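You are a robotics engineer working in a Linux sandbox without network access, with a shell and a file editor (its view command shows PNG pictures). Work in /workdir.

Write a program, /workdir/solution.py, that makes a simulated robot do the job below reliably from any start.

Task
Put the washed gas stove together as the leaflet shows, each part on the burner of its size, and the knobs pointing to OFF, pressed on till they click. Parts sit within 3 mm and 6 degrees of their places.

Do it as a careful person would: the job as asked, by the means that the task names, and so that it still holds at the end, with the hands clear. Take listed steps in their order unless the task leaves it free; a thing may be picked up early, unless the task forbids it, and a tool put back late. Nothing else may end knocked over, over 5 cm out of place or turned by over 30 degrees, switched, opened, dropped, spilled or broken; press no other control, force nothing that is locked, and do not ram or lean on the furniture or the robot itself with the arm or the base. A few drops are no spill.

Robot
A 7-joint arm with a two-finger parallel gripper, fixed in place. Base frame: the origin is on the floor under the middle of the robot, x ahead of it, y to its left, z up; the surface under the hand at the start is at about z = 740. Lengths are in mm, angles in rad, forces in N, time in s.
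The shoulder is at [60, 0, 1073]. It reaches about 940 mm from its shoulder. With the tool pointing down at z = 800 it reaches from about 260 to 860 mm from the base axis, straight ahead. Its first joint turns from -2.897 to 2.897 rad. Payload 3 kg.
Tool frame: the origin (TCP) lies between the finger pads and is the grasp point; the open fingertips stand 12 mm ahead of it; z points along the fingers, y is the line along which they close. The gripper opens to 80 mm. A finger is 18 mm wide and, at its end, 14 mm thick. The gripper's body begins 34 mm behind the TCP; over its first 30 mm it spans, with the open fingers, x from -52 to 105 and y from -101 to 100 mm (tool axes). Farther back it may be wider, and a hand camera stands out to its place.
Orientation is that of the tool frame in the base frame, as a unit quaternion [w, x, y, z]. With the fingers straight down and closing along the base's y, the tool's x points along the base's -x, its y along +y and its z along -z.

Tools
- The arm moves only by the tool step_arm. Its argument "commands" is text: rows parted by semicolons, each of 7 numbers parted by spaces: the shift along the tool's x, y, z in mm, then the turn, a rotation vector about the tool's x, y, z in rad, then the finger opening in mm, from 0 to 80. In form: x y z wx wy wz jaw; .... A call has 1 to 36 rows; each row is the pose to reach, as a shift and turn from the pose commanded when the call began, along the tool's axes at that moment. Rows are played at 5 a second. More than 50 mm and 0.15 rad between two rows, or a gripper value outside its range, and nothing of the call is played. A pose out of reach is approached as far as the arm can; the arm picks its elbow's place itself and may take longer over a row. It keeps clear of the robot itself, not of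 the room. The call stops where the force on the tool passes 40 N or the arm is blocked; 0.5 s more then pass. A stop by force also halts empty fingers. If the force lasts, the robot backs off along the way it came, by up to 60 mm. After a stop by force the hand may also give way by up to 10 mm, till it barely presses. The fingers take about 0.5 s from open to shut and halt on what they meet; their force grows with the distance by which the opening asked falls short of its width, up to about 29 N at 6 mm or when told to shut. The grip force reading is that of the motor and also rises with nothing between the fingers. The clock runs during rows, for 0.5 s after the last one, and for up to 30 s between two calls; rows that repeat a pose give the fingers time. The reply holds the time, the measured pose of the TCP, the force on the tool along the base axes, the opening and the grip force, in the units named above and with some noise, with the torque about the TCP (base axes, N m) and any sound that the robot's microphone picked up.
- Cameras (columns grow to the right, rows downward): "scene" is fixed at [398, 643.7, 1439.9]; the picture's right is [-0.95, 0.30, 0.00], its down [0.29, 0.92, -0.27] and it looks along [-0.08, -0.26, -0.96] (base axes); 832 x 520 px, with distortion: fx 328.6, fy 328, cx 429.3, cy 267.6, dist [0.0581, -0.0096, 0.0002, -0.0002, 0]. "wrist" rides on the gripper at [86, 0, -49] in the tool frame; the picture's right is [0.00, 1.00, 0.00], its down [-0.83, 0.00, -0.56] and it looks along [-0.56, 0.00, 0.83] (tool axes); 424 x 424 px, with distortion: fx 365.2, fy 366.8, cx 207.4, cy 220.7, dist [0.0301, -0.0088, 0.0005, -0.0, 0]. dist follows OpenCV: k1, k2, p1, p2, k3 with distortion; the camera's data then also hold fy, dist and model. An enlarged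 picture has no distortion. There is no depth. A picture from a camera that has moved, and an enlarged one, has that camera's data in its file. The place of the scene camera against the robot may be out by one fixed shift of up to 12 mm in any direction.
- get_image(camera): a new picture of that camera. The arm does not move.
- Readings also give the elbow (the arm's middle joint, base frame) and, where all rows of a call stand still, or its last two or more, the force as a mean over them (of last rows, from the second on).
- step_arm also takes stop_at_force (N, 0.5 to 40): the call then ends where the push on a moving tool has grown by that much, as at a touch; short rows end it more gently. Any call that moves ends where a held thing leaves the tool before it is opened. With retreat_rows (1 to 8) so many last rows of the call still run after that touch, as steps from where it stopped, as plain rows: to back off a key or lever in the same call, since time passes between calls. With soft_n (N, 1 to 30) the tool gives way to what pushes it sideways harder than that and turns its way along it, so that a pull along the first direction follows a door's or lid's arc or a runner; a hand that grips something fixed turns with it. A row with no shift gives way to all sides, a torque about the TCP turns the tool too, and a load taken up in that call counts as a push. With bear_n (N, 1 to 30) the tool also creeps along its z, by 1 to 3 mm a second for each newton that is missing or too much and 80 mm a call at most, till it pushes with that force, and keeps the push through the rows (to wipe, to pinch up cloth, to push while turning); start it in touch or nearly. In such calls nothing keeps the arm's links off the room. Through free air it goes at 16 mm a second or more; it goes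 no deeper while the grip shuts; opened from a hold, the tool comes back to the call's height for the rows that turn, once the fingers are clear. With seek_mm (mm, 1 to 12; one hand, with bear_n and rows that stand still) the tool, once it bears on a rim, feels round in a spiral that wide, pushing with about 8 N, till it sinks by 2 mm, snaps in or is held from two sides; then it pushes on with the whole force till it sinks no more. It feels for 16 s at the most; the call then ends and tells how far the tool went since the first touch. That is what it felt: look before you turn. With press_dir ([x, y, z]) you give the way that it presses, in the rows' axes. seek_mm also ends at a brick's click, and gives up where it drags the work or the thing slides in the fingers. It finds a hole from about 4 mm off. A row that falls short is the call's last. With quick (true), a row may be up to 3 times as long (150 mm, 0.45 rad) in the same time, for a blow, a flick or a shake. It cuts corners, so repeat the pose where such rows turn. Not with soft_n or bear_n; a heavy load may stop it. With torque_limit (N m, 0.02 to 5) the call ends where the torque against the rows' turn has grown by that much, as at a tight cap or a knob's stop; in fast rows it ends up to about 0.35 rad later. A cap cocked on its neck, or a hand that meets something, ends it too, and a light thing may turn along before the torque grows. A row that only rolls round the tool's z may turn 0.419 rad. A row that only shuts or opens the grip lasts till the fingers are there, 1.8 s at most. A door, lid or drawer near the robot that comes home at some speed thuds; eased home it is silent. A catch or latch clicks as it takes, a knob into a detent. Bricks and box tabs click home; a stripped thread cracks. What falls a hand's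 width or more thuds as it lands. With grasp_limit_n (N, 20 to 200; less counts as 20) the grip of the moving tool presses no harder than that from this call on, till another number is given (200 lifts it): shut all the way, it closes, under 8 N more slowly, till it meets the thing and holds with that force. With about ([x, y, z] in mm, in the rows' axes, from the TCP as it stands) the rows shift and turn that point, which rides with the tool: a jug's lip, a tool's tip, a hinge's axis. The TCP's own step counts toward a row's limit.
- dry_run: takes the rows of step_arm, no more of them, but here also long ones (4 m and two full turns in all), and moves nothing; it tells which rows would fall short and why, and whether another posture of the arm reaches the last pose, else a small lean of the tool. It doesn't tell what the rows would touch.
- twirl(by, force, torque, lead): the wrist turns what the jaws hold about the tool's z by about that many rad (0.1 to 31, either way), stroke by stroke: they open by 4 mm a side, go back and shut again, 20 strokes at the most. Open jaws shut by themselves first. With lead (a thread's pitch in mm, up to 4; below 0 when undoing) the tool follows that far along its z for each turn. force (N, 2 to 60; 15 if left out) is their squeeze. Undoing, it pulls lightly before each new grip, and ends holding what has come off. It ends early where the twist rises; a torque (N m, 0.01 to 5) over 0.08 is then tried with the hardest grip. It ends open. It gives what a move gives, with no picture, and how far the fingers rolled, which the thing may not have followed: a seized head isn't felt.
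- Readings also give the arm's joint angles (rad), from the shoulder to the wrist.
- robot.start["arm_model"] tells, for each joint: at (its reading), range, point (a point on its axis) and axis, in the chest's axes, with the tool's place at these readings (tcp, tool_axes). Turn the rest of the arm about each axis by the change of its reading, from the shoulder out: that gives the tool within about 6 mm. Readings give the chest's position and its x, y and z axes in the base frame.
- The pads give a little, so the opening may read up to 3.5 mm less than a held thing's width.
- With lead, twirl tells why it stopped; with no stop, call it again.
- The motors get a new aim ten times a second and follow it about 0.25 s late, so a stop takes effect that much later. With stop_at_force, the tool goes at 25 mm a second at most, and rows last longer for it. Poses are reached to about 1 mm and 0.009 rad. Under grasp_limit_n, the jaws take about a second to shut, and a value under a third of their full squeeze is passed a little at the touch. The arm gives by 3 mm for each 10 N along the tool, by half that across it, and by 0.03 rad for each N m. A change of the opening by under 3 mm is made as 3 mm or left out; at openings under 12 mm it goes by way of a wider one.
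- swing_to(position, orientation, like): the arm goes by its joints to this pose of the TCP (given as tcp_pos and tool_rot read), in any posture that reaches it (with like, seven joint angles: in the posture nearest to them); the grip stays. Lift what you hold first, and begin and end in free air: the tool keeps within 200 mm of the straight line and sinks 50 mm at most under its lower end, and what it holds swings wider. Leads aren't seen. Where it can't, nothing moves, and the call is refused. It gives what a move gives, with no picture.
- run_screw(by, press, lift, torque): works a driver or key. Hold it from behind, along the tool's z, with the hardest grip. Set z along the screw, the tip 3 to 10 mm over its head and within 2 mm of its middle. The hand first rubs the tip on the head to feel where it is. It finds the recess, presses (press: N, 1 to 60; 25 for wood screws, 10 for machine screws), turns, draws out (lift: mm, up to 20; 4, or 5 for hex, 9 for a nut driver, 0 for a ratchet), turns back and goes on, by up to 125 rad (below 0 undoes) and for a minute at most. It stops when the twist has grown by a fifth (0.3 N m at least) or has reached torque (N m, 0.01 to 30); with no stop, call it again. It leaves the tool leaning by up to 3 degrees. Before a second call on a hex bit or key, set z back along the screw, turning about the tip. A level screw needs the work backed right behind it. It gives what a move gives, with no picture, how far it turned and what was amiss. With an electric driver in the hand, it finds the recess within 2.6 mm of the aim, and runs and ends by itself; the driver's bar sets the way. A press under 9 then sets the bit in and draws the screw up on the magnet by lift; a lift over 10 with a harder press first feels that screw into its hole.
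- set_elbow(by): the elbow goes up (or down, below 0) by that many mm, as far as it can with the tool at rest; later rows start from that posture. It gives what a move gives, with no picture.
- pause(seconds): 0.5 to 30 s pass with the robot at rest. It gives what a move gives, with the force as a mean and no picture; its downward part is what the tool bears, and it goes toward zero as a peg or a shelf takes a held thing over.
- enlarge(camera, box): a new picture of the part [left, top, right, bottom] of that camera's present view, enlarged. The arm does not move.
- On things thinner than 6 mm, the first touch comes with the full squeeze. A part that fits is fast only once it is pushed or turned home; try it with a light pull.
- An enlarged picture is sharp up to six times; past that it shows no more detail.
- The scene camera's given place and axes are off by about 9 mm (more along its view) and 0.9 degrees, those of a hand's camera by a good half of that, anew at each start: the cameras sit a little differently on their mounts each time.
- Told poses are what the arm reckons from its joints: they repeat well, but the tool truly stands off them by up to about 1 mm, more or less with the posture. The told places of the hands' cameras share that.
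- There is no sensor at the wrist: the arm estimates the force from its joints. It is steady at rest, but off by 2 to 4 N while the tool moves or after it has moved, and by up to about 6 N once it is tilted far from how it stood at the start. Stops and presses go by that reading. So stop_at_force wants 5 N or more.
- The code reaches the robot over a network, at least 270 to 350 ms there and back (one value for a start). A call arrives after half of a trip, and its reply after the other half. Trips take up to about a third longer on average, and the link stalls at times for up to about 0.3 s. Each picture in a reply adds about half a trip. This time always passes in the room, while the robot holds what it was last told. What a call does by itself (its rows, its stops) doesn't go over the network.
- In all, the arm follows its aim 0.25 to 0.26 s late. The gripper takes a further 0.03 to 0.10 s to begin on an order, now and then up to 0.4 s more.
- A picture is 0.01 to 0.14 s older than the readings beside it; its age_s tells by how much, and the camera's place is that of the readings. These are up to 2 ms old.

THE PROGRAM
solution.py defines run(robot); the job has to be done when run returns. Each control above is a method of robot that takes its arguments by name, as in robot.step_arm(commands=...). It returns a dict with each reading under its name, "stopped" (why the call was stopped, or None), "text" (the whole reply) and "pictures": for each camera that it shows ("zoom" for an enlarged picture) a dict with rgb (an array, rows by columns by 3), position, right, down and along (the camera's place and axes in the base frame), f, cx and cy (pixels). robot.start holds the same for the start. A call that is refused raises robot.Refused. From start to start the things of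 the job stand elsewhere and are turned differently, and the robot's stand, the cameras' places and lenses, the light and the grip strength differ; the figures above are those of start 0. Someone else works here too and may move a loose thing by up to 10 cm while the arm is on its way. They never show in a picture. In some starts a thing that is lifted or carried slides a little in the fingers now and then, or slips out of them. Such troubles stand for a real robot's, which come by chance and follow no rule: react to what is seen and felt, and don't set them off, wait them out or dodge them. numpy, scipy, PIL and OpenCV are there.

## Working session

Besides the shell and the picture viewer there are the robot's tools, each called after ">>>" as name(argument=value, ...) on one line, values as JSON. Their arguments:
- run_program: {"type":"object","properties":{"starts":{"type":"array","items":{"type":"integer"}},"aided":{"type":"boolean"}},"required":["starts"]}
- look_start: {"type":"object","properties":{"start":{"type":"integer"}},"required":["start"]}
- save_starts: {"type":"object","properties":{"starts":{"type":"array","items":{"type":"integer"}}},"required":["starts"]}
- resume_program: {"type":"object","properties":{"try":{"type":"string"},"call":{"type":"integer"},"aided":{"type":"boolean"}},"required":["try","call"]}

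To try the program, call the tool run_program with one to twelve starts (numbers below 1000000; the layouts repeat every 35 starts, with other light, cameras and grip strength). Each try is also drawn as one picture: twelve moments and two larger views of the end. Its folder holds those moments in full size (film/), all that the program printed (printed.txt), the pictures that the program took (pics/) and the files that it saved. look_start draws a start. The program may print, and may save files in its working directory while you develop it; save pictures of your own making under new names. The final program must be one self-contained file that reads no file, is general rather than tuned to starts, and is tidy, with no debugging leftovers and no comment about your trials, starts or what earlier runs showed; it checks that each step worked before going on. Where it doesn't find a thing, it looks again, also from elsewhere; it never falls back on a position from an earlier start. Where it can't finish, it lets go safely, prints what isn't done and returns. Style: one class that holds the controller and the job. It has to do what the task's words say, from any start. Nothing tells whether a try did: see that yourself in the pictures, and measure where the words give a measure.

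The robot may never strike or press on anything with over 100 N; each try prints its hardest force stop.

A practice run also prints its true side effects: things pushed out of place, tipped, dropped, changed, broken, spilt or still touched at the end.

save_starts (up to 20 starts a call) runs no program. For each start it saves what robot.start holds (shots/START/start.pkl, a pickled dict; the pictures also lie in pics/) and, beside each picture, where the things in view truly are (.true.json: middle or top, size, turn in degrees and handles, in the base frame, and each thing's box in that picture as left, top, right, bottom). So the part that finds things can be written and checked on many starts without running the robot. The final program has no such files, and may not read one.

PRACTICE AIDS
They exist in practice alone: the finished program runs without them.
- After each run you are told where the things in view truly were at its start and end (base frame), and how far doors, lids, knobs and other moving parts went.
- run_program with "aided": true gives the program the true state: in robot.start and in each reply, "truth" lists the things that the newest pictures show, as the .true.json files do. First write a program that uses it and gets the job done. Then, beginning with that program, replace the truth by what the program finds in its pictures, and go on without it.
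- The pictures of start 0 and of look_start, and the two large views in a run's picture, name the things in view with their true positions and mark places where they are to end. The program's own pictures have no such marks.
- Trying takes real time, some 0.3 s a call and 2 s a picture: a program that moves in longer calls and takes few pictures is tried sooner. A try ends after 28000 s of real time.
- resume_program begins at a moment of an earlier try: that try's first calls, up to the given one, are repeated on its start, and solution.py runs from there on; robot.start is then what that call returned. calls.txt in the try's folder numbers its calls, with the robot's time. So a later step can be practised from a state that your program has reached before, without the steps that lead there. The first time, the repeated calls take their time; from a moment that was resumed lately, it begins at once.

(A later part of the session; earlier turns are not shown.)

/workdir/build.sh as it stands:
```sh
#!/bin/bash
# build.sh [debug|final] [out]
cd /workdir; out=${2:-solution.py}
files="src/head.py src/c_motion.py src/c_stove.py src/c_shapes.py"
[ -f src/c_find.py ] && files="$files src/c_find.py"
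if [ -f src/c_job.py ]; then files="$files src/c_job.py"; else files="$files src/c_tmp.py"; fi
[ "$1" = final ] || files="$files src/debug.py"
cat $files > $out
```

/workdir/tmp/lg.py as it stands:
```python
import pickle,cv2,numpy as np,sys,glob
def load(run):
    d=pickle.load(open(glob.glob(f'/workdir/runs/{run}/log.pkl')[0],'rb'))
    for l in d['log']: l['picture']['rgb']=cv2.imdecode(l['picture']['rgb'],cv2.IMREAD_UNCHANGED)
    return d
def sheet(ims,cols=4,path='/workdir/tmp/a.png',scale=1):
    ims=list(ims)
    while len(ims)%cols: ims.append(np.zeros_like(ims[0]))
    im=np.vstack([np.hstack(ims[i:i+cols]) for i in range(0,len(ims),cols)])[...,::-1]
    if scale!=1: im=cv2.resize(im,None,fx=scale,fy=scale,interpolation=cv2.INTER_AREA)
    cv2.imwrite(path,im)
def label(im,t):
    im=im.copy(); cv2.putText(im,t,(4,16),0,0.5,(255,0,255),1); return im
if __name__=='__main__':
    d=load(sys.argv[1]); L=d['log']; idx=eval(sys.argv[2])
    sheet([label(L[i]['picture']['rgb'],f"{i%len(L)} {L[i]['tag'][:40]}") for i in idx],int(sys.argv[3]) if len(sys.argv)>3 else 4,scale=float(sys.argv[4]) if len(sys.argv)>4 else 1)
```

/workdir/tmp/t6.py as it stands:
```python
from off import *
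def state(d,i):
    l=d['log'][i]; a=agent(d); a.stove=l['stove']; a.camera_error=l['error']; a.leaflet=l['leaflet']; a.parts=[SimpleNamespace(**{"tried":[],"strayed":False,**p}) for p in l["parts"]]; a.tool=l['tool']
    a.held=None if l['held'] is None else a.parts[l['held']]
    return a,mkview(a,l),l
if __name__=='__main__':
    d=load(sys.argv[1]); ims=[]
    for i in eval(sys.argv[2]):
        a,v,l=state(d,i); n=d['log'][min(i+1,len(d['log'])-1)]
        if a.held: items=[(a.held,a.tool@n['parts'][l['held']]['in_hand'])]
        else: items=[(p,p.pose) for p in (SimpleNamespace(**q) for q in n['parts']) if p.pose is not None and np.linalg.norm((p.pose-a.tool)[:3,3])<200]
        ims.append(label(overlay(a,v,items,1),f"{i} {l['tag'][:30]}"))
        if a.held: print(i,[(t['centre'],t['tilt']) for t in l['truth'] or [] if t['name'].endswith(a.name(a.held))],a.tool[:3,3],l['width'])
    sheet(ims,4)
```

>>> run_program(starts=[132,133,134,135,136,137,138,139,140,141,142,143])

```text
start 132: the program ran to its end; ended at 1617 s after 725 calls; force stops 0; side effects: none; picture: runs/037_start132/film.png
truly, at the start (base frame, mm): gas stove middle [488.0, 318.0, 782.0], turned -45.0 degrees; large drip dish middle [910.0, -19.0, 754.0], turned -45.0 degrees; large burner crown middle [293.0, 689.0, 758.0], turned -45.0 degrees; large burner cap middle [803.0, 46.0, 755.0], turned -45.0 degrees; pan support middle [49.0, 629.0, 775.0], turned -45.0 degrees; small drip dish middle [800.0, -129.0, 754.0], turned -45.0 degrees; small burner crown middle [78.0, 496.0, 758.0], turned -161.0 degrees; small burner cap middle [782.0, 170.0, 755.0], turned 35.0 degrees; pan support middle [226.0, 573.0, 775.0], turned -30.0 degrees; medium drip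 dish middle [668.0, -62.0, 754.0], turned -45.0 degrees; medium burner crown middle [164.0, 454.0, 758.0], turned -45.0 degrees; medium burner cap middle [728.0, 106.0, 755.0], turned -45.0 degrees; pan support middle [170.0, 750.0, 775.0], turned -15.0 degrees; stove knob middle [350.0, 626.0, 761.0], turned -45.0 degrees; stove knob middle [907.0, 155.0, 761.0], turned 54.0 degrees; stove knob middle [880.0, 88.0, 761.0], turned -54.0 degrees
truly, at the end (base frame, mm): gas stove middle [488.0, 318.0, 782.0], turned -45.0 degrees; large drip dish middle [386.0, 457.0, 812.0], turned 81.0 degrees; large burner crown middle [386.0, 457.0, 826.0], turned -90.0 degrees; large burner cap middle [803.0, 46.0, 755.0], turned -45.0 degrees; pan support middle [50.0, 629.0, 775.0], turned -45.0 degrees; small drip dish middle [650.0, 250.0, 825.0], turned -89.0 degrees; small burner crown middle [507.0, 337.0, 826.0], turned 109.0 degrees; small burner cap middle [782.0, 170.0, 755.0], turned 35.0 degrees; pan support middle [226.0, 573.0, 775.0], turned -30.0 degrees; medium drip dish middle [506.0, 336.0, 812.0], turned 4.0 degrees; medium burner crown middle [166.0, 455.0, 758.0], turned -46.0 degrees; medium burner cap middle [728.0, 106.0, 755.0], turned -45.0 degrees; pan support middle [170.0, 750.0, 775.0], turned -15.0 degrees; stove knob middle [350.0, 626.0, 761.0], turned -45.0 degrees; stove knob middle [907.0, 155.0, 761.0], turned 54.0 degrees; stove knob middle [880.0, 88.0, 761.0], turned -54.0 degrees
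Stopped: the medium burner crown could not be seated
Not done: medium burner crown, large burner cap, small burner cap, medium burner cap, pan support, pan support, pan support, knob, knob, knob

start 133: the program ran to its end; ended at 808 s after 305 calls; force stops 0; side effects: none; picture: runs/037_start133/film.png
truly, at the start (base frame, mm): gas stove middle [470.0, 80.0, 782.0], turned -90.0 degrees; large drip dish middle [545.0, -466.0, 754.0], turned -79.0 degrees; large burner crown middle [599.0, 477.0, 758.0], turned -91.0 degrees; large burner cap middle [502.0, -332.0, 755.0], turned -90.0 degrees; pan support middle [386.0, 611.0, 775.0], turned -91.0 degrees; small drip dish middle [376.0, -453.0, 754.0], turned -90.0 degrees; small burner crown middle [339.0, 492.0, 758.0], turned -91.0 degrees; small burner cap middle [572.0, -248.0, 755.0], turned -90.0 degrees; pan support middle [468.0, 444.0, 775.0], turned -76.0 degrees; medium drip dish middle [325.0, -282.0, 754.0], turned -94.0 degrees; medium burner crown middle [326.0, 403.0, 758.0], turned -123.0 degrees; medium burner cap middle [492.0, -237.0, 755.0], turned -90.0 degrees; pan support middle [556.0, 608.0, 775.0], turned -61.0 degrees; stove knob middle [591.0, 405.0, 761.0], turned -6.0 degrees; stove knob middle [661.0, -421.0, 761.0], turned -25.0 degrees; stove knob middle [642.0, -236.0, 761.0], turned 169.0 degrees
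truly, at the end (base frame, mm): gas stove middle [470.0, 80.0, 782.0], turned -90.0 degrees; large drip dish middle [495.0, 250.0, 812.0], turned -77.0 degrees; large burner crown middle [496.0, 249.0, 826.0], turned -91.0 degrees; large burner cap middle [497.0, 249.0, 837.0], turned 0.0 degrees; pan support middle [496.0, 250.0, 833.0], turned 1.0 degrees; small drip dish middle [496.0, 80.0, 812.0], turned 24.0 degrees; small burner crown middle [496.0, 80.0, 826.0], turned -166.0 degrees; small burner cap middle [496.0, 80.0, 837.0], turned -91.0 degrees; pan support middle [496.0, 79.0, 833.0], turned -90.0 degrees; medium drip dish middle [498.0, -90.0, 812.0], turned -129.0 degrees; medium burner crown middle [496.0, -91.0, 826.0], turned 147.0 degrees; medium burner cap middle [497.0, -91.0, 837.0], turned -60.0 degrees; pan support middle [496.0, -91.0, 833.0], turned 0.0 degrees; stove knob middle [366.0, -90.0, 823.0], turned -90.0 degrees; stove knob middle [366.0, 80.0, 823.0], turned -90.0 degrees; stove knob middle [366.0, 250.0, 823.0], turned -90.0 degrees
The stove is put together.

start 134: the program ran to its end; ended at 808 s after 312 calls; force stops 0; side effects: none; picture: runs/037_start134/film.png
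truly, at the start (base frame, mm): gas stove middle [470.0, 80.0, 782.0], turned -90.0 degrees; large drip dish middle [530.0, -457.0, 754.0], turned -90.0 degrees; large burner crown middle [595.0, 480.0, 758.0], turned -90.0 degrees; large burner cap middle [500.0, -335.0, 755.0], turned -90.0 degrees; pan support middle [380.0, 610.0, 775.0], turned -90.0 degrees; small drip dish middle [375.0, -457.0, 754.0], turned -90.0 degrees; small burner crown middle [335.0, 490.0, 758.0], turned -90.0 degrees; small burner cap middle [570.0, -250.0, 755.0], turned -90.0 degrees; pan support middle [465.0, 445.0, 775.0], turned -75.0 degrees; medium drip dish middle [339.0, -258.0, 754.0], turned 2.0 degrees; medium burner crown middle [337.0, 405.0, 758.0], turned -90.0 degrees; medium burner cap middle [490.0, -240.0, 755.0], turned -90.0 degrees; pan support middle [550.0, 610.0, 775.0], turned -60.0 degrees; stove knob middle [590.0, 395.0, 761.0], turned -90.0 degrees; stove knob middle [644.0, -274.0, 761.0], turned 44.0 degrees; stove knob middle [666.0, -422.0, 761.0], turned 164.0 degrees
truly, at the end (base frame, mm): gas stove middle [470.0, 80.0, 782.0], turned -90.0 degrees; large drip dish middle [496.0, 251.0, 812.0], turned -6.0 degrees; large burner crown middle [495.0, 250.0, 826.0], turned -75.0 degrees; large burner cap middle [495.0, 250.0, 837.0], turned 0.0 degrees; pan support middle [496.0, 80.0, 833.0], turned 1.0 degrees; small drip dish middle [497.0, 81.0, 812.0], turned -171.0 degrees; small burner crown middle [496.0, 81.0, 826.0], turned -166.0 degrees; small burner cap middle [496.0, 81.0, 837.0], turned -90.0 degrees; pan support middle [496.0, -89.0, 833.0], turned -90.0 degrees; medium drip dish middle [496.0, -90.0, 812.0], turned -6.0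 degrees; medium burner crown middle [496.0, -90.0, 826.0], turned 180.0 degrees; medium burner cap middle [497.0, -90.0, 837.0], turned -90.0 degrees; pan support middle [496.0, 251.0, 833.0], turned 0.0 degrees; stove knob middle [366.0, 250.0, 823.0], turned -90.0 degrees; stove knob middle [366.0, 80.0, 823.0], turned -90.0 degrees; stove knob middle [366.0, -90.0, 823.0], turned -90.0 degrees
The stove is put together.

start 135: the program ran to its end; ended at 933 s after 367 calls; force stops 0; side effects: none; picture: runs/037_start135/film.png
truly, at the start (base frame, mm): gas stove middle [417.0, 389.0, 782.0], turned -45.0 degrees; large drip dish middle [839.0, 52.0, 754.0], turned -45.0 degrees; large burner crown middle [223.0, 760.0, 758.0], turned -45.0 degrees; large burner cap middle [732.0, 117.0, 755.0], turned -45.0 degrees; pan support middle [-21.0, 700.0, 775.0], turned -45.0 degrees; small drip dish middle [730.0, -58.0, 754.0], turned -45.0 degrees; small burner crown middle [32.0, 583.0, 758.0], turned -45.0 degrees; small burner cap middle [712.0, 221.0, 755.0], turned 35.0 degrees; pan support middle [156.0, 643.0, 775.0], turned -30.0 degrees; medium drip dish middle [593.0, 55.0, 754.0], turned 168.0 degrees; medium burner crown middle [93.0, 525.0, 758.0], turned -45.0 degrees; medium burner cap middle [658.0, 177.0, 755.0], turned -45.0 degrees; pan support middle [99.0, 820.0, 775.0], turned -15.0 degrees; stove knob middle [286.0, 721.0, 761.0], turned 13.0 degrees; stove knob middle [852.0, 254.0, 758.0], turned 104.0 degrees; stove knob middle [782.0, 290.0, 761.0], turned 103.0 degrees
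truly, at the end (base frame, mm): gas stove middle [417.0, 389.0, 782.0], turned -45.0 degrees; large drip dish middle [315.0, 528.0, 812.0], turned 90.0 degrees; large burner crown middle [315.0, 528.0, 826.0], turned -101.0 degrees; large burner cap middle [316.0, 528.0, 837.0], turned -75.0 degrees; pan support middle [316.0, 528.0, 833.0], turned -135.0 degrees; small drip dish middle [435.0, 408.0, 812.0], turned -131.0 degrees; small burner crown middle [436.0, 407.0, 826.0], turned -121.0 degrees; small burner cap middle [436.0, 407.0, 837.0], turned -10.0 degrees; pan support middle [435.0, 408.0, 833.0], turned -45.0 degrees; medium drip dish middle [556.0, 288.0, 812.0], turned 120.0 degrees; medium burner crown middle [556.0, 287.0, 826.0], turned -150.0 degrees; medium burner cap middle [556.0, 287.0, 837.0], turned -90.0 degrees; pan support middle [556.0, 287.0, 833.0], turned 45.0 degrees; stove knob middle [464.0, 195.0, 823.0], turned -45.0 degrees; stove knob middle [344.0, 315.0, 823.0], turned -45.0 degrees; stove knob middle [223.0, 436.0, 823.0], turned -45.0 degrees
The stove is put together.

start 136: the program ran to its end; ended at 893 s after 341 calls; force stops 0; side effects: none; picture: runs/037_start136/film.png
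truly, at the start (base frame, mm): gas stove middle [520.0, 30.0, 782.0], turned -90.0 degrees; large drip dish middle [580.0, -507.0, 754.0], turned -90.0 degrees; large burner crown middle [645.0, 430.0, 758.0], turned -90.0 degrees; large burner cap middle [550.0, -385.0, 755.0], turned -90.0 degrees; pan support middle [430.0, 560.0, 775.0], turned -90.0 degrees; small drip dish middle [404.0, -509.0, 754.0], turned 0.0 degrees; small burner crown middle [376.0, 420.0, 758.0], turned -97.0 degrees; small burner cap middle [620.0, -300.0, 755.0], turned -90.0 degrees; pan support middle [515.0, 395.0, 775.0], turned -75.0 degrees; medium drip dish middle [420.0, -345.0, 754.0], turned -90.0 degrees; medium burner crown middle [387.0, 355.0, 758.0], turned -90.0 degrees; medium burner cap middle [540.0, -290.0, 755.0], turned -90.0 degrees; pan support middle [600.0, 560.0, 775.0], turned -60.0 degrees; stove knob middle [640.0, 345.0, 761.0], turned -90.0 degrees; stove knob middle [692.0, -413.0, 761.0], turned -177.0 degrees; stove knob middle [702.0, -478.0, 761.0], turned -138.0 degrees
truly, at the end (base frame, mm): gas stove middle [520.0, 30.0, 782.0], turned -90.0 degrees; large drip dish middle [547.0, 200.0, 812.0], turned 30.0 degrees; large burner crown middle [546.0, 199.0, 826.0], turned -90.0 degrees; large burner cap middle [546.0, 200.0, 837.0], turned -75.0 degrees; pan support middle [546.0, 29.0, 833.0], turned 0.0 degrees; small drip dish middle [547.0, 30.0, 812.0], turned -99.0 degrees; small burner crown middle [546.0, 29.0, 826.0], turned 159.0 degrees; small burner cap middle [547.0, 29.0, 837.0], turned -75.0 degrees; pan support middle [545.0, -141.0, 833.0], turned -90.0 degrees; medium drip dish middle [547.0, -140.0, 812.0], turned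 -109.0 degrees; medium burner crown middle [545.0, -140.0, 826.0], turned 177.0 degrees; medium burner cap middle [546.0, -140.0, 837.0], turned -75.0 degrees; pan support middle [546.0, 199.0, 833.0], turned 0.0 degrees; stove knob middle [416.0, -140.0, 823.0], turned -90.0 degrees; stove knob middle [416.0, 30.0, 823.0], turned -90.0 degrees; stove knob middle [416.0, 200.0, 823.0], turned -90.0 degrees
The stove is put together.

start 137: the program ran to its end; ended at 977 s after 364 calls; force stops 0; side effects: none; picture: runs/037_start137/film.png
truly, at the start (base frame, mm): gas stove middle [417.0, 389.0, 782.0], turned -45.0 degrees; large drip dish middle [839.0, 52.0, 754.0], turned -45.0 degrees; large burner crown middle [223.0, 760.0, 758.0], turned -45.0 degrees; large burner cap middle [732.0, 117.0, 755.0], turned -45.0 degrees; pan support middle [-21.0, 700.0, 775.0], turned -45.0 degrees; small drip dish middle [730.0, -58.0, 754.0], turned -45.0 degrees; small burner crown middle [32.0, 583.0, 758.0], turned -45.0 degrees; small burner cap middle [733.0, 217.0, 755.0], turned -138.0 degrees; pan support middle [156.0, 643.0, 775.0], turned -30.0 degrees; medium drip dish middle [595.0, 59.0, 754.0], turned -60.0 degrees; medium burner crown middle [82.0, 505.0, 758.0], turned -122.0 degrees; medium burner cap middle [658.0, 177.0, 755.0], turned -45.0 degrees; pan support middle [99.0, 820.0, 775.0], turned -15.0 degrees; stove knob middle [279.0, 697.0, 761.0], turned -45.0 degrees; stove knob middle [901.0, 170.0, 761.0], turned 59.0 degrees; stove knob middle [802.0, 253.0, 761.0], turned -112.0 degrees
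truly, at the end (base frame, mm): gas stove middle [417.0, 389.0, 782.0], turned -45.0 degrees; large drip dish middle [316.0, 528.0, 812.0], turned -129.0 degrees; large burner crown middle [316.0, 527.0, 826.0], turned -105.0 degrees; large burner cap middle [316.0, 528.0, 837.0], turned -77.0 degrees; pan support middle [316.0, 528.0, 833.0], turned -136.0 degrees; small drip dish middle [436.0, 407.0, 812.0], turned 18.0 degrees; small burner crown middle [436.0, 407.0, 826.0], turned -105.0 degrees; small burner cap middle [436.0, 407.0, 837.0], turned 177.0 degrees; pan support middle [556.0, 287.0, 833.0], turned -135.0 degrees; medium drip dish middle [556.0, 287.0, 812.0], turned -111.0 degrees; medium burner crown middle [556.0, 287.0, 826.0], turned 73.0 degrees; medium burner cap middle [557.0, 287.0, 837.0], turned -89.0 degrees; pan support middle [436.0, 407.0, 833.0], turned 45.0 degrees; stove knob middle [464.0, 195.0, 823.0], turned -45.0 degrees; stove knob middle [223.0, 436.0, 823.0], turned -45.0 degrees; stove knob middle [344.0, 315.0, 823.0], turned -44.0 degrees
The stove is put together.

start 138: the program ran to its end; ended at 1197 s after 455 calls; force stops 0; side effects: none; picture: runs/037_start138/film.png
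truly, at the start (base frame, mm): gas stove middle [488.0, 248.0, 782.0], turned -45.0 degrees; large drip dish middle [910.0, -90.0, 754.0], turned -45.0 degrees; large burner crown middle [293.0, 619.0, 758.0], turned -45.0 degrees; large burner cap middle [803.0, -25.0, 755.0], turned -45.0 degrees; pan support middle [49.0, 559.0, 775.0], turned -45.0 degrees; small drip dish middle [790.0, -199.0, 754.0], turned -46.0 degrees; small burner crown middle [123.0, 423.0, 758.0], turned -58.0 degrees; small burner cap middle [792.0, 85.0, 755.0], turned -45.0 degrees; pan support middle [226.0, 502.0, 775.0], turned -30.0 degrees; medium drip dish middle [682.0, -88.0, 754.0], turned -45.0 degrees; medium burner crown middle [161.0, 358.0, 758.0], turned 33.0 degrees; medium burner cap middle [726.0, 49.0, 755.0], turned -56.0 degrees; pan support middle [170.0, 679.0, 775.0], turned -15.0 degrees; stove knob middle [357.0, 571.0, 761.0], turned 175.0 degrees; stove knob middle [818.0, 188.0, 759.0], turned -57.0 degrees; stove knob middle [901.0, 130.0, 759.0], turned -117.0 degrees
truly, at the end (base frame, mm): gas stove middle [488.0, 248.0, 782.0], turned -45.0 degrees; large drip dish middle [386.0, 386.0, 812.0], turned 162.0 degrees; large burner crown middle [387.0, 386.0, 826.0], turned 31.0 degrees; large burner cap middle [387.0, 386.0, 837.0], turned 50.0 degrees; pan support middle [507.0, 267.0, 833.0], turned -135.0 degrees; small drip dish middle [507.0, 267.0, 812.0], turned -141.0 degrees; small burner crown middle [507.0, 266.0, 826.0], turned -133.0 degrees; small burner cap middle [507.0, 266.0, 837.0], turned -90.0 degrees; pan support middle [627.0, 147.0, 833.0], turned -135.0 degrees; medium drip dish middle [627.0, 146.0, 812.0], turned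 -57.0 degrees; medium burner crown middle [627.0, 146.0, 826.0], turned 21.0 degrees; medium burner cap middle [627.0, 146.0, 837.0], turned -101.0 degrees; pan support middle [385.0, 386.0, 833.0], turned 135.0 degrees; stove knob middle [294.0, 294.0, 823.0], turned -45.0 degrees; stove knob middle [414.0, 174.0, 823.0], turned -45.0 degrees; stove leaflet middle [701.0, 488.0, 873.0], turned -44.0 degrees
The stove is put together.

start 139: the program ran to its end; ended at 981 s after 378 calls; force stops 0; side effects: none; picture: runs/037_start139/film.png
truly, at the start (base frame, mm): gas stove middle [427.0, 392.0, 782.0], turned -45.0 degrees; large drip dish middle [839.0, 52.0, 754.0], turned -45.0 degrees; large burner crown middle [223.0, 760.0, 758.0], turned -45.0 degrees; large burner cap middle [732.0, 117.0, 755.0], turned -45.0 degrees; pan support middle [-21.0, 700.0, 775.0], turned -45.0 degrees; small drip dish middle [730.0, -58.0, 754.0], turned -45.0 degrees; small burner crown middle [32.0, 583.0, 758.0], turned -45.0 degrees; small burner cap middle [703.0, 229.0, 755.0], turned 125.0 degrees; pan support middle [156.0, 643.0, 775.0], turned -30.0 degrees; medium drip dish middle [597.0, 71.0, 754.0], turned -140.0 degrees; medium burner crown middle [76.0, 504.0, 758.0], turned -113.0 degrees; medium burner cap middle [658.0, 177.0, 755.0], turned -45.0 degrees; pan support middle [99.0, 820.0, 775.0], turned -15.0 degrees; stove knob middle [279.0, 697.0, 761.0], turned -45.0 degrees; stove knob middle [793.0, 262.0, 761.0], turned 105.0 degrees; stove knob middle [833.0, 215.0, 761.0], turned -39.0 degrees
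truly, at the end (base frame, mm): gas stove middle [427.0, 392.0, 782.0], turned -45.0 degrees; large drip dish middle [328.0, 532.0, 812.0], turned 23.0 degrees; large burner crown middle [326.0, 531.0, 826.0], turned -106.0 degrees; large burner cap middle [326.0, 531.0, 837.0], turned -91.0 degrees; pan support middle [446.0, 410.0, 833.0], turned -135.0 degrees; small drip dish middle [446.0, 410.0, 812.0], turned -142.0 degrees; small burner crown middle [446.0, 411.0, 826.0], turned 14.0 degrees; small burner cap middle [446.0, 411.0, 837.0], turned 79.0 degrees; pan support middle [565.0, 289.0, 833.0], turned -136.0 degrees; medium drip dish middle [566.0, 290.0, 812.0], turned 167.0 degrees; medium burner crown middle [565.0, 289.0, 826.0], turned -128.0 degrees; medium burner cap middle [565.0, 289.0, 837.0], turned -75.0 degrees; pan support middle [327.0, 532.0, 833.0], turned 45.0 degrees; stove knob middle [353.0, 319.0, 823.0], turned -45.0 degrees; stove knob middle [472.0, 198.0, 823.0], turned -46.0 degrees; stove knob middle [234.0, 440.0, 823.0], turned -45.0 degrees
The stove is put together.

start 140: the program ran to its end; ended at 1013 s after 390 calls; force stops 0; side effects: none; picture: runs/037_start140/film.png
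truly, at the start (base frame, mm): gas stove middle [417.0, 389.0, 782.0], turned -45.0 degrees; large drip dish middle [833.0, 43.0, 754.0], turned -46.0 degrees; large burner crown middle [223.0, 760.0, 758.0], turned -45.0 degrees; large burner cap middle [727.0, 110.0, 755.0], turned -46.0 degrees; pan support middle [-21.0, 700.0, 775.0], turned -45.0 degrees; small drip dish middle [722.0, -65.0, 754.0], turned -46.0 degrees; small burner crown middle [32.0, 583.0, 758.0], turned -45.0 degrees; small burner cap middle [718.0, 219.0, 755.0], turned -46.0 degrees; pan support middle [156.0, 643.0, 775.0], turned -30.0 degrees; medium drip dish middle [579.0, 62.0, 754.0], turned -50.0 degrees; medium burner crown middle [93.0, 525.0, 758.0], turned -45.0 degrees; medium burner cap middle [643.0, 163.0, 755.0], turned 121.0 degrees; pan support middle [99.0, 820.0, 775.0], turned -15.0 degrees; stove knob middle [279.0, 697.0, 761.0], turned -45.0 degrees; stove knob middle [763.0, 277.0, 761.0], turned -127.0 degrees; stove knob middle [791.0, 194.0, 761.0], turned -26.0 degrees
truly, at the end (base frame, mm): gas stove middle [417.0, 389.0, 782.0], turned -45.0 degrees; large drip dish middle [317.0, 528.0, 812.0], turned 57.0 degrees; large burner crown middle [315.0, 528.0, 826.0], turned -105.0 degrees; large burner cap middle [314.0, 528.0, 837.0], turned -76.0 degrees; pan support middle [436.0, 408.0, 833.0], turned -135.0 degrees; small drip dish middle [436.0, 408.0, 812.0], turned -141.0 degrees; small burner crown middle [436.0, 407.0, 826.0], turned -93.0 degrees; small burner cap middle [435.0, 407.0, 837.0], turned -91.0 degrees; pan support middle [557.0, 288.0, 833.0], turned -135.0 degrees; medium drip dish middle [556.0, 287.0, 812.0], turned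 -66.0 degrees; medium burner crown middle [556.0, 287.0, 826.0], turned -150.0 degrees; medium burner cap middle [556.0, 287.0, 837.0], turned 122.0 degrees; pan support middle [318.0, 528.0, 833.0], turned 45.0 degrees; stove knob middle [223.0, 436.0, 823.0], turned -45.0 degrees; stove knob middle [464.0, 195.0, 823.0], turned -45.0 degrees; stove knob middle [344.0, 315.0, 823.0], turned -45.0 degrees
The stove is put together.

start 141: the program ran to its end; ended at 904 s after 342 calls; force stops 0; side effects: none; picture: runs/037_start141/film.png
truly, at the start (base frame, mm): gas stove middle [434.0, 400.0, 782.0], turned -44.0 degrees; large drip dish middle [839.0, 52.0, 754.0], turned -45.0 degrees; large burner crown middle [223.0, 760.0, 758.0], turned -45.0 degrees; large burner cap middle [732.0, 117.0, 755.0], turned -45.0 degrees; pan support middle [-21.0, 700.0, 775.0], turned -45.0 degrees; small drip dish middle [722.0, -78.0, 754.0], turned -111.0 degrees; small burner crown middle [11.0, 572.0, 758.0], turned 58.0 degrees; small burner cap middle [721.0, 226.0, 755.0], turned -45.0 degrees; pan support middle [156.0, 643.0, 775.0], turned -30.0 degrees; medium drip dish middle [612.0, 53.0, 754.0], turned -45.0 degrees; medium burner crown middle [93.0, 525.0, 758.0], turned -45.0 degrees; medium burner cap middle [658.0, 177.0, 755.0], turned -45.0 degrees; pan support middle [99.0, 820.0, 775.0], turned -15.0 degrees; stove knob middle [279.0, 697.0, 761.0], turned -45.0 degrees; stove knob middle [776.0, 299.0, 761.0], turned 45.0 degrees; stove knob middle [862.0, 210.0, 761.0], turned 117.0 degrees
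truly, at the end (base frame, mm): gas stove middle [434.0, 400.0, 782.0], turned -44.0 degrees; large drip dish middle [331.0, 538.0, 812.0], turned -128.0 degrees; large burner crown middle [330.0, 537.0, 826.0], turned -105.0 degrees; large burner cap middle [329.0, 538.0, 837.0], turned -75.0 degrees; pan support middle [452.0, 419.0, 833.0], turned -134.0 degrees; small drip dish middle [452.0, 418.0, 812.0], turned -159.0 degrees; small burner crown middle [452.0, 419.0, 826.0], turned -32.0 degrees; small burner cap middle [452.0, 418.0, 837.0], turned -89.0 degrees; pan support middle [330.0, 537.0, 833.0], turned -44.0 degrees; medium drip dish middle [574.0, 301.0, 812.0], turned -80.0 degrees; medium burner crown middle [573.0, 300.0, 826.0], turned -149.0 degrees; medium burner cap middle [574.0, 300.0, 837.0], turned -89.0 degrees; pan support middle [574.0, 299.0, 833.0], turned -44.0 degrees; stove knob middle [482.0, 206.0, 823.0], turned -45.0 degrees; stove knob middle [361.0, 325.0, 823.0], turned -45.0 degrees; stove knob middle [239.0, 444.0, 823.0], turned -44.0 degrees
The stove is put together.

start 142: the program ran to its end; ended at 893 s after 347 calls; force stops 0; side effects: none; picture: runs/037_start142/film.png
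truly, at the start (base frame, mm): gas stove middle [417.0, 318.0, 782.0], turned -45.0 degrees; large drip dish middle [839.0, -19.0, 754.0], turned -45.0 degrees; large burner crown middle [223.0, 689.0, 758.0], turned -45.0 degrees; large burner cap middle [732.0, 46.0, 755.0], turned -45.0 degrees; pan support middle [-21.0, 629.0, 775.0], turned -45.0 degrees; small drip dish middle [730.0, -129.0, 754.0], turned -45.0 degrees; small burner crown middle [33.0, 485.0, 758.0], turned -126.0 degrees; small burner cap middle [721.0, 156.0, 755.0], turned -45.0 degrees; pan support middle [156.0, 573.0, 775.0], turned -30.0 degrees; medium drip dish middle [612.0, -18.0, 754.0], turned -45.0 degrees; medium burner crown middle [93.0, 454.0, 758.0], turned -45.0 degrees; medium burner cap middle [658.0, 106.0, 755.0], turned -45.0 degrees; pan support middle [99.0, 750.0, 775.0], turned -15.0 degrees; stove knob middle [279.0, 626.0, 761.0], turned -45.0 degrees; stove knob middle [797.0, 94.0, 761.0], turned -68.0 degrees; stove knob middle [843.0, 185.0, 760.0], turned -104.0 degrees
truly, at the end (base frame, mm): gas stove middle [417.0, 318.0, 782.0], turned -45.0 degrees; large drip dish middle [316.0, 455.0, 812.0], turned -159.0 degrees; large burner crown middle [315.0, 457.0, 826.0], turned -76.0 degrees; large burner cap middle [314.0, 457.0, 837.0], turned -75.0 degrees; pan support middle [436.0, 336.0, 833.0], turned -135.0 degrees; small drip dish middle [435.0, 338.0, 812.0], turned -126.0 degrees; small burner crown middle [436.0, 337.0, 826.0], turned 99.0 degrees; small burner cap middle [436.0, 336.0, 837.0], turned -90.0 degrees; pan support middle [556.0, 216.0, 833.0], turned -135.0 degrees; medium drip dish middle [557.0, 217.0, 812.0], turned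 -62.0 degrees; medium burner crown middle [556.0, 216.0, 826.0], turned -120.0 degrees; medium burner cap middle [556.0, 215.0, 837.0], turned -90.0 degrees; pan support middle [315.0, 456.0, 833.0], turned 45.0 degrees; stove knob middle [223.0, 365.0, 823.0], turned -45.0 degrees; stove knob middle [344.0, 245.0, 823.0], turned -45.0 degrees; stove knob middle [464.0, 124.0, 823.0], turned -46.0 degrees
The stove is put together.

start 143: the program ran to its end; ended at 1129 s after 405 calls; force stops 0; side effects: none; picture: runs/037_start143/film.png
truly, at the start (base frame, mm): gas stove middle [413.0, 308.0, 782.0], turned -44.0 degrees; large drip dish middle [839.0, -19.0, 754.0], turned -45.0 degrees; large burner crown middle [225.0, 690.0, 758.0], turned -45.0 degrees; large burner cap middle [732.0, 46.0, 755.0], turned -45.0 degrees; pan support middle [-19.0, 629.0, 775.0], turned -45.0 degrees; small drip dish middle [728.0, -144.0, 754.0], turned -62.0 degrees; small burner crown middle [5.0, 479.0, 754.0], turned -8.0 degrees; small burner cap middle [721.0, 156.0, 755.0], turned -45.0 degrees; pan support middle [158.0, 573.0, 775.0], turned -30.0 degrees; medium drip dish middle [612.0, -18.0, 754.0], turned -45.0 degrees; medium burner crown middle [97.0, 454.0, 758.0], turned -45.0 degrees; medium burner cap middle [658.0, 106.0, 755.0], turned -45.0 degrees; pan support middle [101.0, 750.0, 775.0], turned -15.0 degrees; stove knob middle [282.0, 627.0, 761.0], turned -45.0 degrees; stove knob middle [863.0, 144.0, 761.0], turned -7.0 degrees; stove knob middle [788.0, 192.0, 761.0], turned -125.0 degrees
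truly, at the end (base frame, mm): gas stove middle [413.0, 308.0, 782.0], turned -44.0 degrees; large drip dish middle [311.0, 446.0, 812.0], turned -143.0 degrees; large burner crown middle [310.0, 446.0, 826.0], turned -60.0 degrees; large burner cap middle [310.0, 446.0, 837.0], turned -75.0 degrees; pan support middle [431.0, 326.0, 833.0], turned -134.0 degrees; small drip dish middle [431.0, 327.0, 812.0], turned -162.0 degrees; small burner crown middle [432.0, 326.0, 826.0], turned -42.0 degrees; small burner cap middle [432.0, 326.0, 837.0], turned -132.0 degrees; pan support middle [552.0, 206.0, 833.0], turned -134.0 degrees; medium drip dish middle [553.0, 208.0, 812.0], turned -57.0 degrees; medium burner crown middle [552.0, 207.0, 826.0], turned -89.0 degrees; medium burner cap middle [553.0, 207.0, 837.0], turned -90.0 degrees; pan support middle [311.0, 445.0, 833.0], turned 46.0 degrees; stove knob middle [340.0, 234.0, 823.0], turned -45.0 degrees; stove knob middle [462.0, 115.0, 823.0], turned -44.0 degrees; stove knob middle [219.0, 353.0, 823.0], turned -44.0 degrees
The stove is put together.
```

>>> run_program(starts=[144])

```text
start 144: the program ran to its end; ended at 1003 s after 385 calls; force stops 0; side effects: none; picture: runs/038_start144/film.png
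truly, at the start (base frame, mm): gas stove middle [417.0, 318.0, 782.0], turned -45.0 degrees; large drip dish middle [839.0, -19.0, 754.0], turned -45.0 degrees; large burner crown middle [220.0, 682.0, 758.0], turned -46.0 degrees; large burner cap middle [732.0, 46.0, 755.0], turned -45.0 degrees; pan support middle [-25.0, 626.0, 775.0], turned -46.0 degrees; small drip dish middle [730.0, -129.0, 754.0], turned -45.0 degrees; small burner crown middle [26.0, 508.0, 758.0], turned -46.0 degrees; small burner cap middle [721.0, 156.0, 755.0], turned -45.0 degrees; pan support middle [151.0, 566.0, 775.0], turned -31.0 degrees; medium drip dish middle [612.0, -18.0, 754.0], turned -45.0 degrees; medium burner crown middle [86.0, 449.0, 758.0], turned -46.0 degrees; medium burner cap middle [647.0, 118.0, 755.0], turned 53.0 degrees; pan support middle [97.0, 744.0, 775.0], turned -16.0 degrees; stove knob middle [275.0, 617.0, 761.0], turned -46.0 degrees; stove knob middle [777.0, 252.0, 759.0], turned -73.0 degrees; pan support board middle [109.0, 638.0, 744.0], turned -46.0 degrees
truly, at the end (base frame, mm): gas stove middle [417.0, 318.0, 782.0], turned -45.0 degrees; large drip dish middle [317.0, 457.0, 812.0], turned -87.0 degrees; large burner crown middle [315.0, 457.0, 826.0], turned -92.0 degrees; large burner cap middle [315.0, 457.0, 837.0], turned 17.0 degrees; pan support middle [436.0, 336.0, 833.0], turned -135.0 degrees; small drip dish middle [436.0, 338.0, 812.0], turned -135.0 degrees; small burner crown middle [436.0, 337.0, 826.0], turned -91.0 degrees; small burner cap middle [436.0, 337.0, 837.0], turned -75.0 degrees; pan support middle [316.0, 457.0, 833.0], turned -45.0 degrees; medium drip dish middle [557.0, 216.0, 812.0], turned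 -63.0 degrees; medium burner crown middle [557.0, 217.0, 826.0], turned -121.0 degrees; medium burner cap middle [557.0, 217.0, 837.0], turned 23.0 degrees; pan support middle [556.0, 217.0, 833.0], turned -45.0 degrees; stove knob middle [344.0, 245.0, 823.0], turned -45.0 degrees; stove knob middle [464.0, 124.0, 823.0], turned -45.0 degrees; stove knob middle [223.0, 365.0, 823.0], turned -45.0 degrees
The stove is put together.
```

View /workdir/runs/037_start132/film.png

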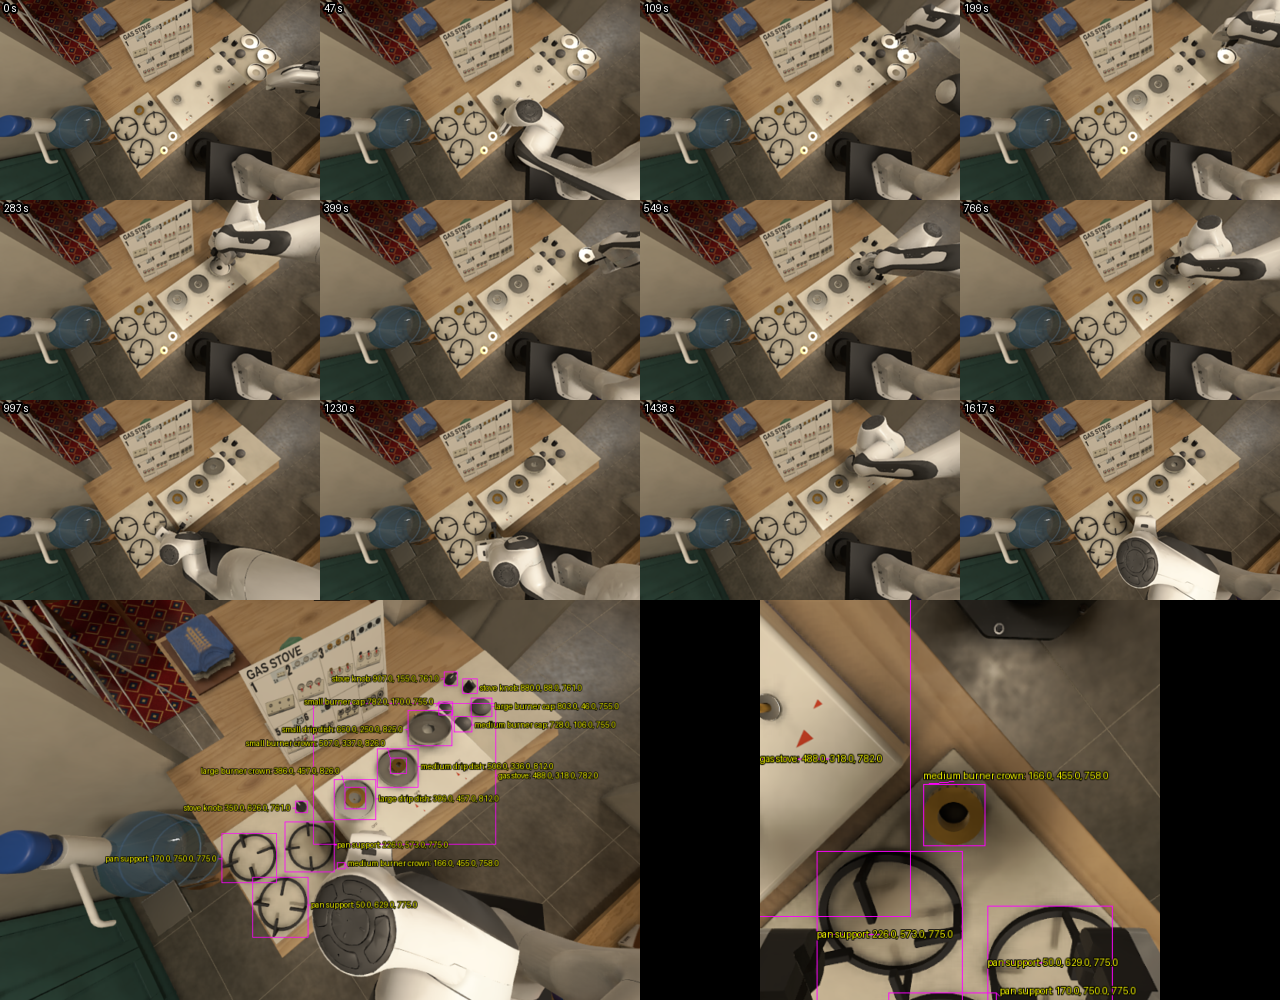

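View /workdir/runs/037_start138/film.png

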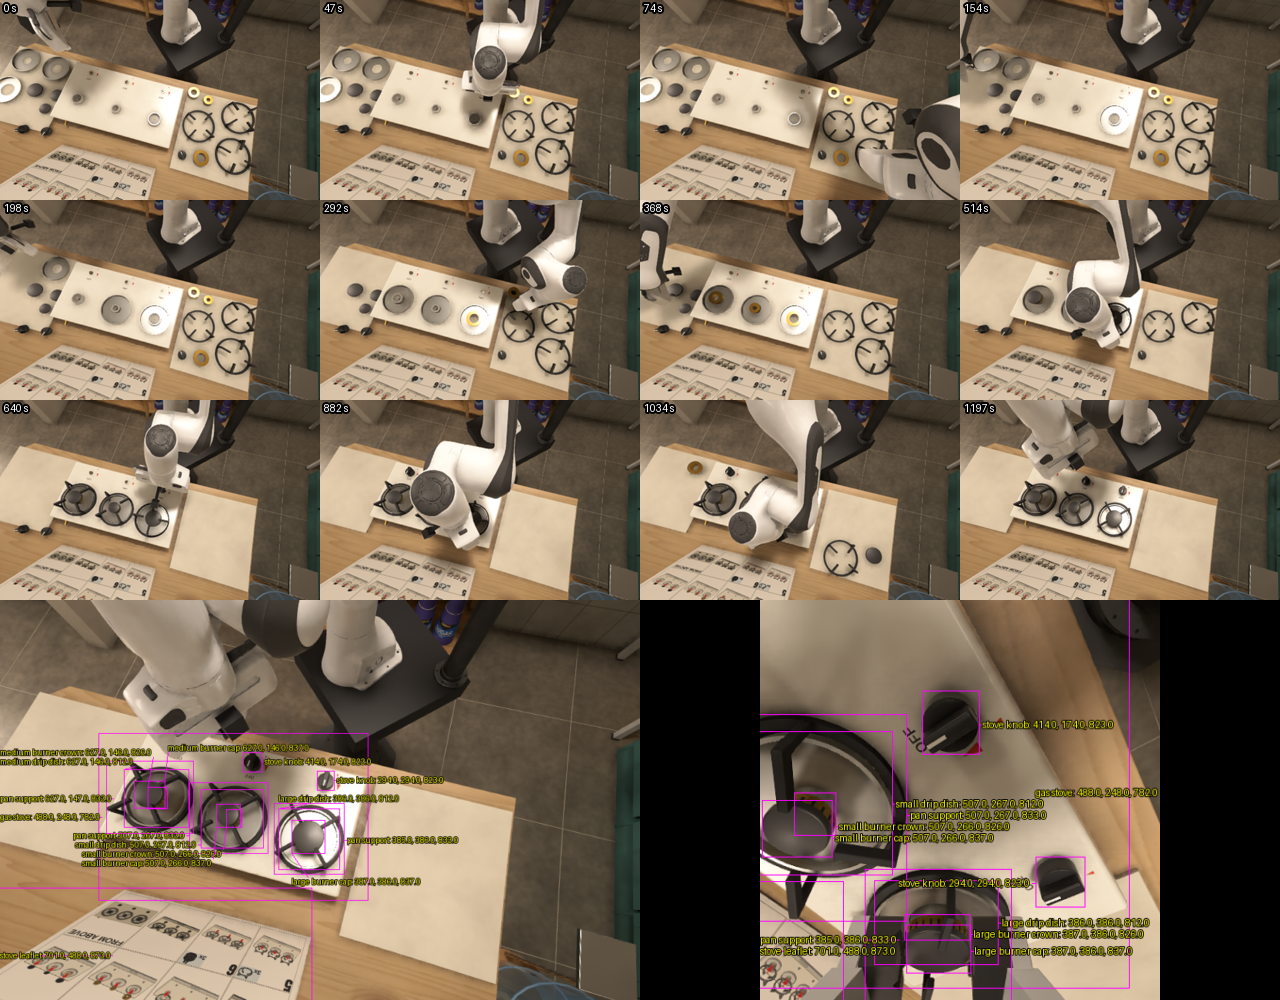

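```bash
cd /workdir; ./build.sh debug; cat tmp/off.py; cat tmp/t41.py; ls runs | awk -F_ '{print $1}' | uniq -c | tr '\n' ' '; ls runs/*/log.pkl | wc -l
```

```text
import sys,time; sys.path.insert(0,'/workdir/tmp')
from lg import *
from sol import *
import sol
KIND={'drip dish':'drip dish','burner crown':'burner crown','burner cap':'burner cap','pan support':'pan support','stove knob':'knob'}
HALF={'drip dish':6,'burner crown':10,'burner cap':7.5,'pan support':27,'knob':13.5}
class Rb: start=pickle.load(open('/workdir/shots/0/start.pkl','rb'))
def agent(d,l=None):
    a=StoveAssembler(Rb); a.stove=d['stove']; a.camera_error=d['error']; a.mount=d['log'][0]['mount']; a.leaflet=a.stove@shift(0,125,-66); return a
def mkview(a,l):
    a.width=l['width']; return a.view_of(l['picture'])
def tparts(truth):
    out=[]
    for t in truth:
        for k,v in KIND.items():
            if t['name'].endswith(k):
                size=t['name'].split()[0] if t['name']!=k else None
                pose=shift(*t['centre'])@turn(z=t['yaw']*DEG)@shift(z=-HALF[v])
                out.append(SimpleNamespace(kind=v,size=size,pose=pose,tilt=t['tilt'],t=t))
    return out
def alltruth(start):
    import json; return json.load(open(f'/workdir/shots/{start%35}/pics/000_scene.true.json'))['things']
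def overlay(a,view,items,sc=2,crop=None):
    im=cv2.resize(view.rgb,None,fx=sc,fy=sc,interpolation=cv2.INTER_CUBIC)
    im[cv2.resize((~view.free).astype(np.uint8),None,fx=sc,fy=sc,interpolation=0)>0]//=2
    for part,pose in items:
        sh=a.shape(part); cam=np.linalg.inv(pose)@a.camera(view); sight=cam[:3,3]-sh.points
        shown=sum(np.sum(f*sight,1)>0 for f in sh.faces); ok=(shown==1)|((shown==2)&(sh.styles>1))
        for u in a.project(view,cam,sh.points[ok]): cv2.circle(im,(int((u[0]+.5)*sc),int((u[1]+.5)*sc)),0 if sc<2 else 1,(0,255,0),-1)
    return im
def tilt(p): return np.degrees(np.arccos(min(1,p[2,2])))
def yawof(p): return np.degrees(np.arctan2(p[1,0]-p[0,1],p[0,0]+p[1,1]))
from t6 import *
import glob,os
runs=[os.path.basename(r) for r in sorted(glob.glob('/workdir/runs/02[0-2]_*'))][int(sys.argv[1])::2]
for run in runs:
    d=load(run); idx=[i for i,l in enumerate(d['log']) if l['tag'].startswith('look_at<survey')]
    a,v,l=state(d,idx[-1]); a.leaflet=d['log'][idx[-1]+1]['leaflet']; V=[mkview(a,d['log'][i]) for i in idx]; t0=time.time()
    a.identify(V); old=d['log'][idx[-1]+1]['parts']; out=[]
    for p in a.parts:
        if p.pose is None: out.append(('MISSING',a.name(p))); continue
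        e=min(np.abs(o['pose']-p.pose).max() if o['pose'] is not None else 999 for o in old if (o['kind'],o['size'])==(p.kind,p.size))
        if e>2: out.append((a.name(p),round(float(e),1)))
    print(run,out,'old missing',sum(o['pose'] is None for o in old),round(time.time()-t0),flush=True)
      1 002       1 004       1 005       1 006       1 007       1 008       1 009       1 010       2 011       2 012       8 013       1 014       1 015       4 016       4 017       8 018       1 019       8 020       9 021      10 022       1 023       1 024      10 025       2 026       3 028       3 029       4 030       5 031       6 032      10 033       1 034       1 035      12 036      12 037       1 038 85
```

>>> run_program(starts=[132,138], aided=true)

```text
start 132: the program ran to its end; ended at 1019 s after 401 calls; force stops 0; side effects: none; picture: runs/039_start132/film.png
truly, at the start (base frame, mm): gas stove middle [488.0, 318.0, 782.0], turned -45.0 degrees; large drip dish middle [910.0, -19.0, 754.0], turned -45.0 degrees; large burner crown middle [293.0, 689.0, 758.0], turned -45.0 degrees; large burner cap middle [803.0, 46.0, 755.0], turned -45.0 degrees; pan support middle [49.0, 629.0, 775.0], turned -45.0 degrees; small drip dish middle [800.0, -129.0, 754.0], turned -45.0 degrees; small burner crown middle [78.0, 496.0, 758.0], turned -161.0 degrees; small burner cap middle [782.0, 170.0, 755.0], turned 35.0 degrees; pan support middle [226.0, 573.0, 775.0], turned -30.0 degrees; medium drip dish middle [668.0, -62.0, 754.0], turned -45.0 degrees; medium burner crown middle [164.0, 454.0, 758.0], turned -45.0 degrees; medium burner cap middle [728.0, 106.0, 755.0], turned -45.0 degrees; pan support middle [170.0,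 750.0, 775.0], turned -15.0 degrees; stove knob middle [350.0, 626.0, 761.0], turned -45.0 degrees; stove knob middle [907.0, 155.0, 761.0], turned 54.0 degrees; stove knob middle [880.0, 88.0, 761.0], turned -54.0 degrees
truly, at the end (base frame, mm): gas stove middle [488.0, 318.0, 782.0], turned -45.0 degrees; large drip dish middle [387.0, 457.0, 812.0], turned -174.0 degrees; large burner crown middle [293.0, 689.0, 758.0], turned -45.0 degrees; large burner cap middle [803.0, 46.0, 755.0], turned -45.0 degrees; pan support middle [49.0, 629.0, 775.0], turned -45.0 degrees; small drip dish middle [630.0, 199.0, 828.0], turned 11.0 degrees; small burner crown middle [78.0, 496.0, 758.0], turned -161.0 degrees; small burner cap middle [782.0, 170.0, 755.0], turned 35.0 degrees; pan support middle [226.0, 573.0, 775.0], turned -30.0 degrees; medium drip dish middle [507.0, 336.0, 812.0], turned -6.0 degrees; medium burner crown middle [164.0, 454.0, 758.0], turned -45.0 degrees; medium burner cap middle [728.0, 106.0, 755.0], turned -45.0 degrees; pan support middle [668.0, -62.0, 775.0], turned -120.0 degrees; stove knob middle [350.0, 626.0, 761.0], turned -45.0 degrees; stove knob middle [907.0, 155.0, 761.0], turned 54.0 degrees; stove knob middle [880.0, 88.0, 761.0], turned -54.0 degrees
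 Not done: medium drip dish, large burner crown, small burner crown, medium burner crown, large burner cap, small burner cap, medium burner cap, pan support, pan support, pan support, knob, knob, knob lookfor medium dish x4, not seated medium dish x3, FAIL medium dish x7, room medium dish, aside, catch medium dish x27
calls 401 pics 146 sim 1019.0 cpu 99

start 138: the program ran to its end; ended at 929 s after 355 calls; force stops 0; side effects: none; picture: runs/039_start138/film.png
truly, at the start (base frame, mm): gas stove middle [488.0, 248.0, 782.0], turned -45.0 degrees; large drip dish middle [910.0, -90.0, 754.0], turned -45.0 degrees; large burner crown middle [293.0, 619.0, 758.0], turned -45.0 degrees; large burner cap middle [803.0, -25.0, 755.0], turned -45.0 degrees; pan support middle [49.0, 559.0, 775.0], turned -45.0 degrees; small drip dish middle [790.0, -199.0, 754.0], turned -46.0 degrees; small burner crown middle [123.0, 423.0, 758.0], turned -58.0 degrees; small burner cap middle [792.0, 85.0, 755.0], turned -45.0 degrees; pan support middle [226.0, 502.0, 775.0], turned -30.0 degrees; medium drip dish middle [682.0, -88.0, 754.0], turned -45.0 degrees; medium burner crown middle [161.0, 358.0, 758.0], turned 33.0 degrees; medium burner cap middle [726.0, 49.0, 755.0], turned -56.0 degrees; pan support middle [170.0, 679.0, 775.0], turned -15.0 degrees; stove knob middle [357.0, 571.0, 761.0], turned 175.0 degrees; stove knob middle [818.0, 188.0, 759.0], turned -57.0 degrees; stove knob middle [901.0, 130.0, 759.0], turned -117.0 degrees
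truly, at the end (base frame, mm): gas stove middle [488.0, 248.0, 782.0], turned -45.0 degrees; large drip dish middle [386.0, 387.0, 812.0], turned 122.0 degrees; large burner crown middle [386.0, 387.0, 826.0], turned -45.0 degrees; large burner cap middle [386.0, 387.0, 837.0], turned 15.0 degrees; pan support middle [505.0, 267.0, 833.0], turned -135.0 degrees; small drip dish middle [507.0, 267.0, 812.0], turned 9.0 degrees; small burner crown middle [507.0, 266.0, 826.0], turned -133.0 degrees; small burner cap middle [507.0, 267.0, 837.0], turned -90.0 degrees; pan support middle [627.0, 147.0, 833.0], turned -135.0 degrees; medium drip dish middle [627.0, 147.0, 812.0], turned -75.0 degrees; medium burner crown middle [626.0, 146.0, 826.0], turned -102.0 degrees; medium burner cap middle [626.0, 147.0, 837.0], turned -101.0 degrees; pan support middle [386.0, 386.0, 833.0], turned 46.0 degrees; stove knob middle [294.0, 294.0, 823.0], turned -45.0 degrees; stove knob middle [414.0, 174.0, 823.0], turned -45.0 degrees; stove leaflet middle [701.0, 488.0, 873.0], turned -44.0 degrees
 The stove is put together. lookfor large dish, FAIL large dish, moved medium dish, FAIL medium dish, aside x2
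calls 355 pics 118 sim 928.5 cpu 68
```

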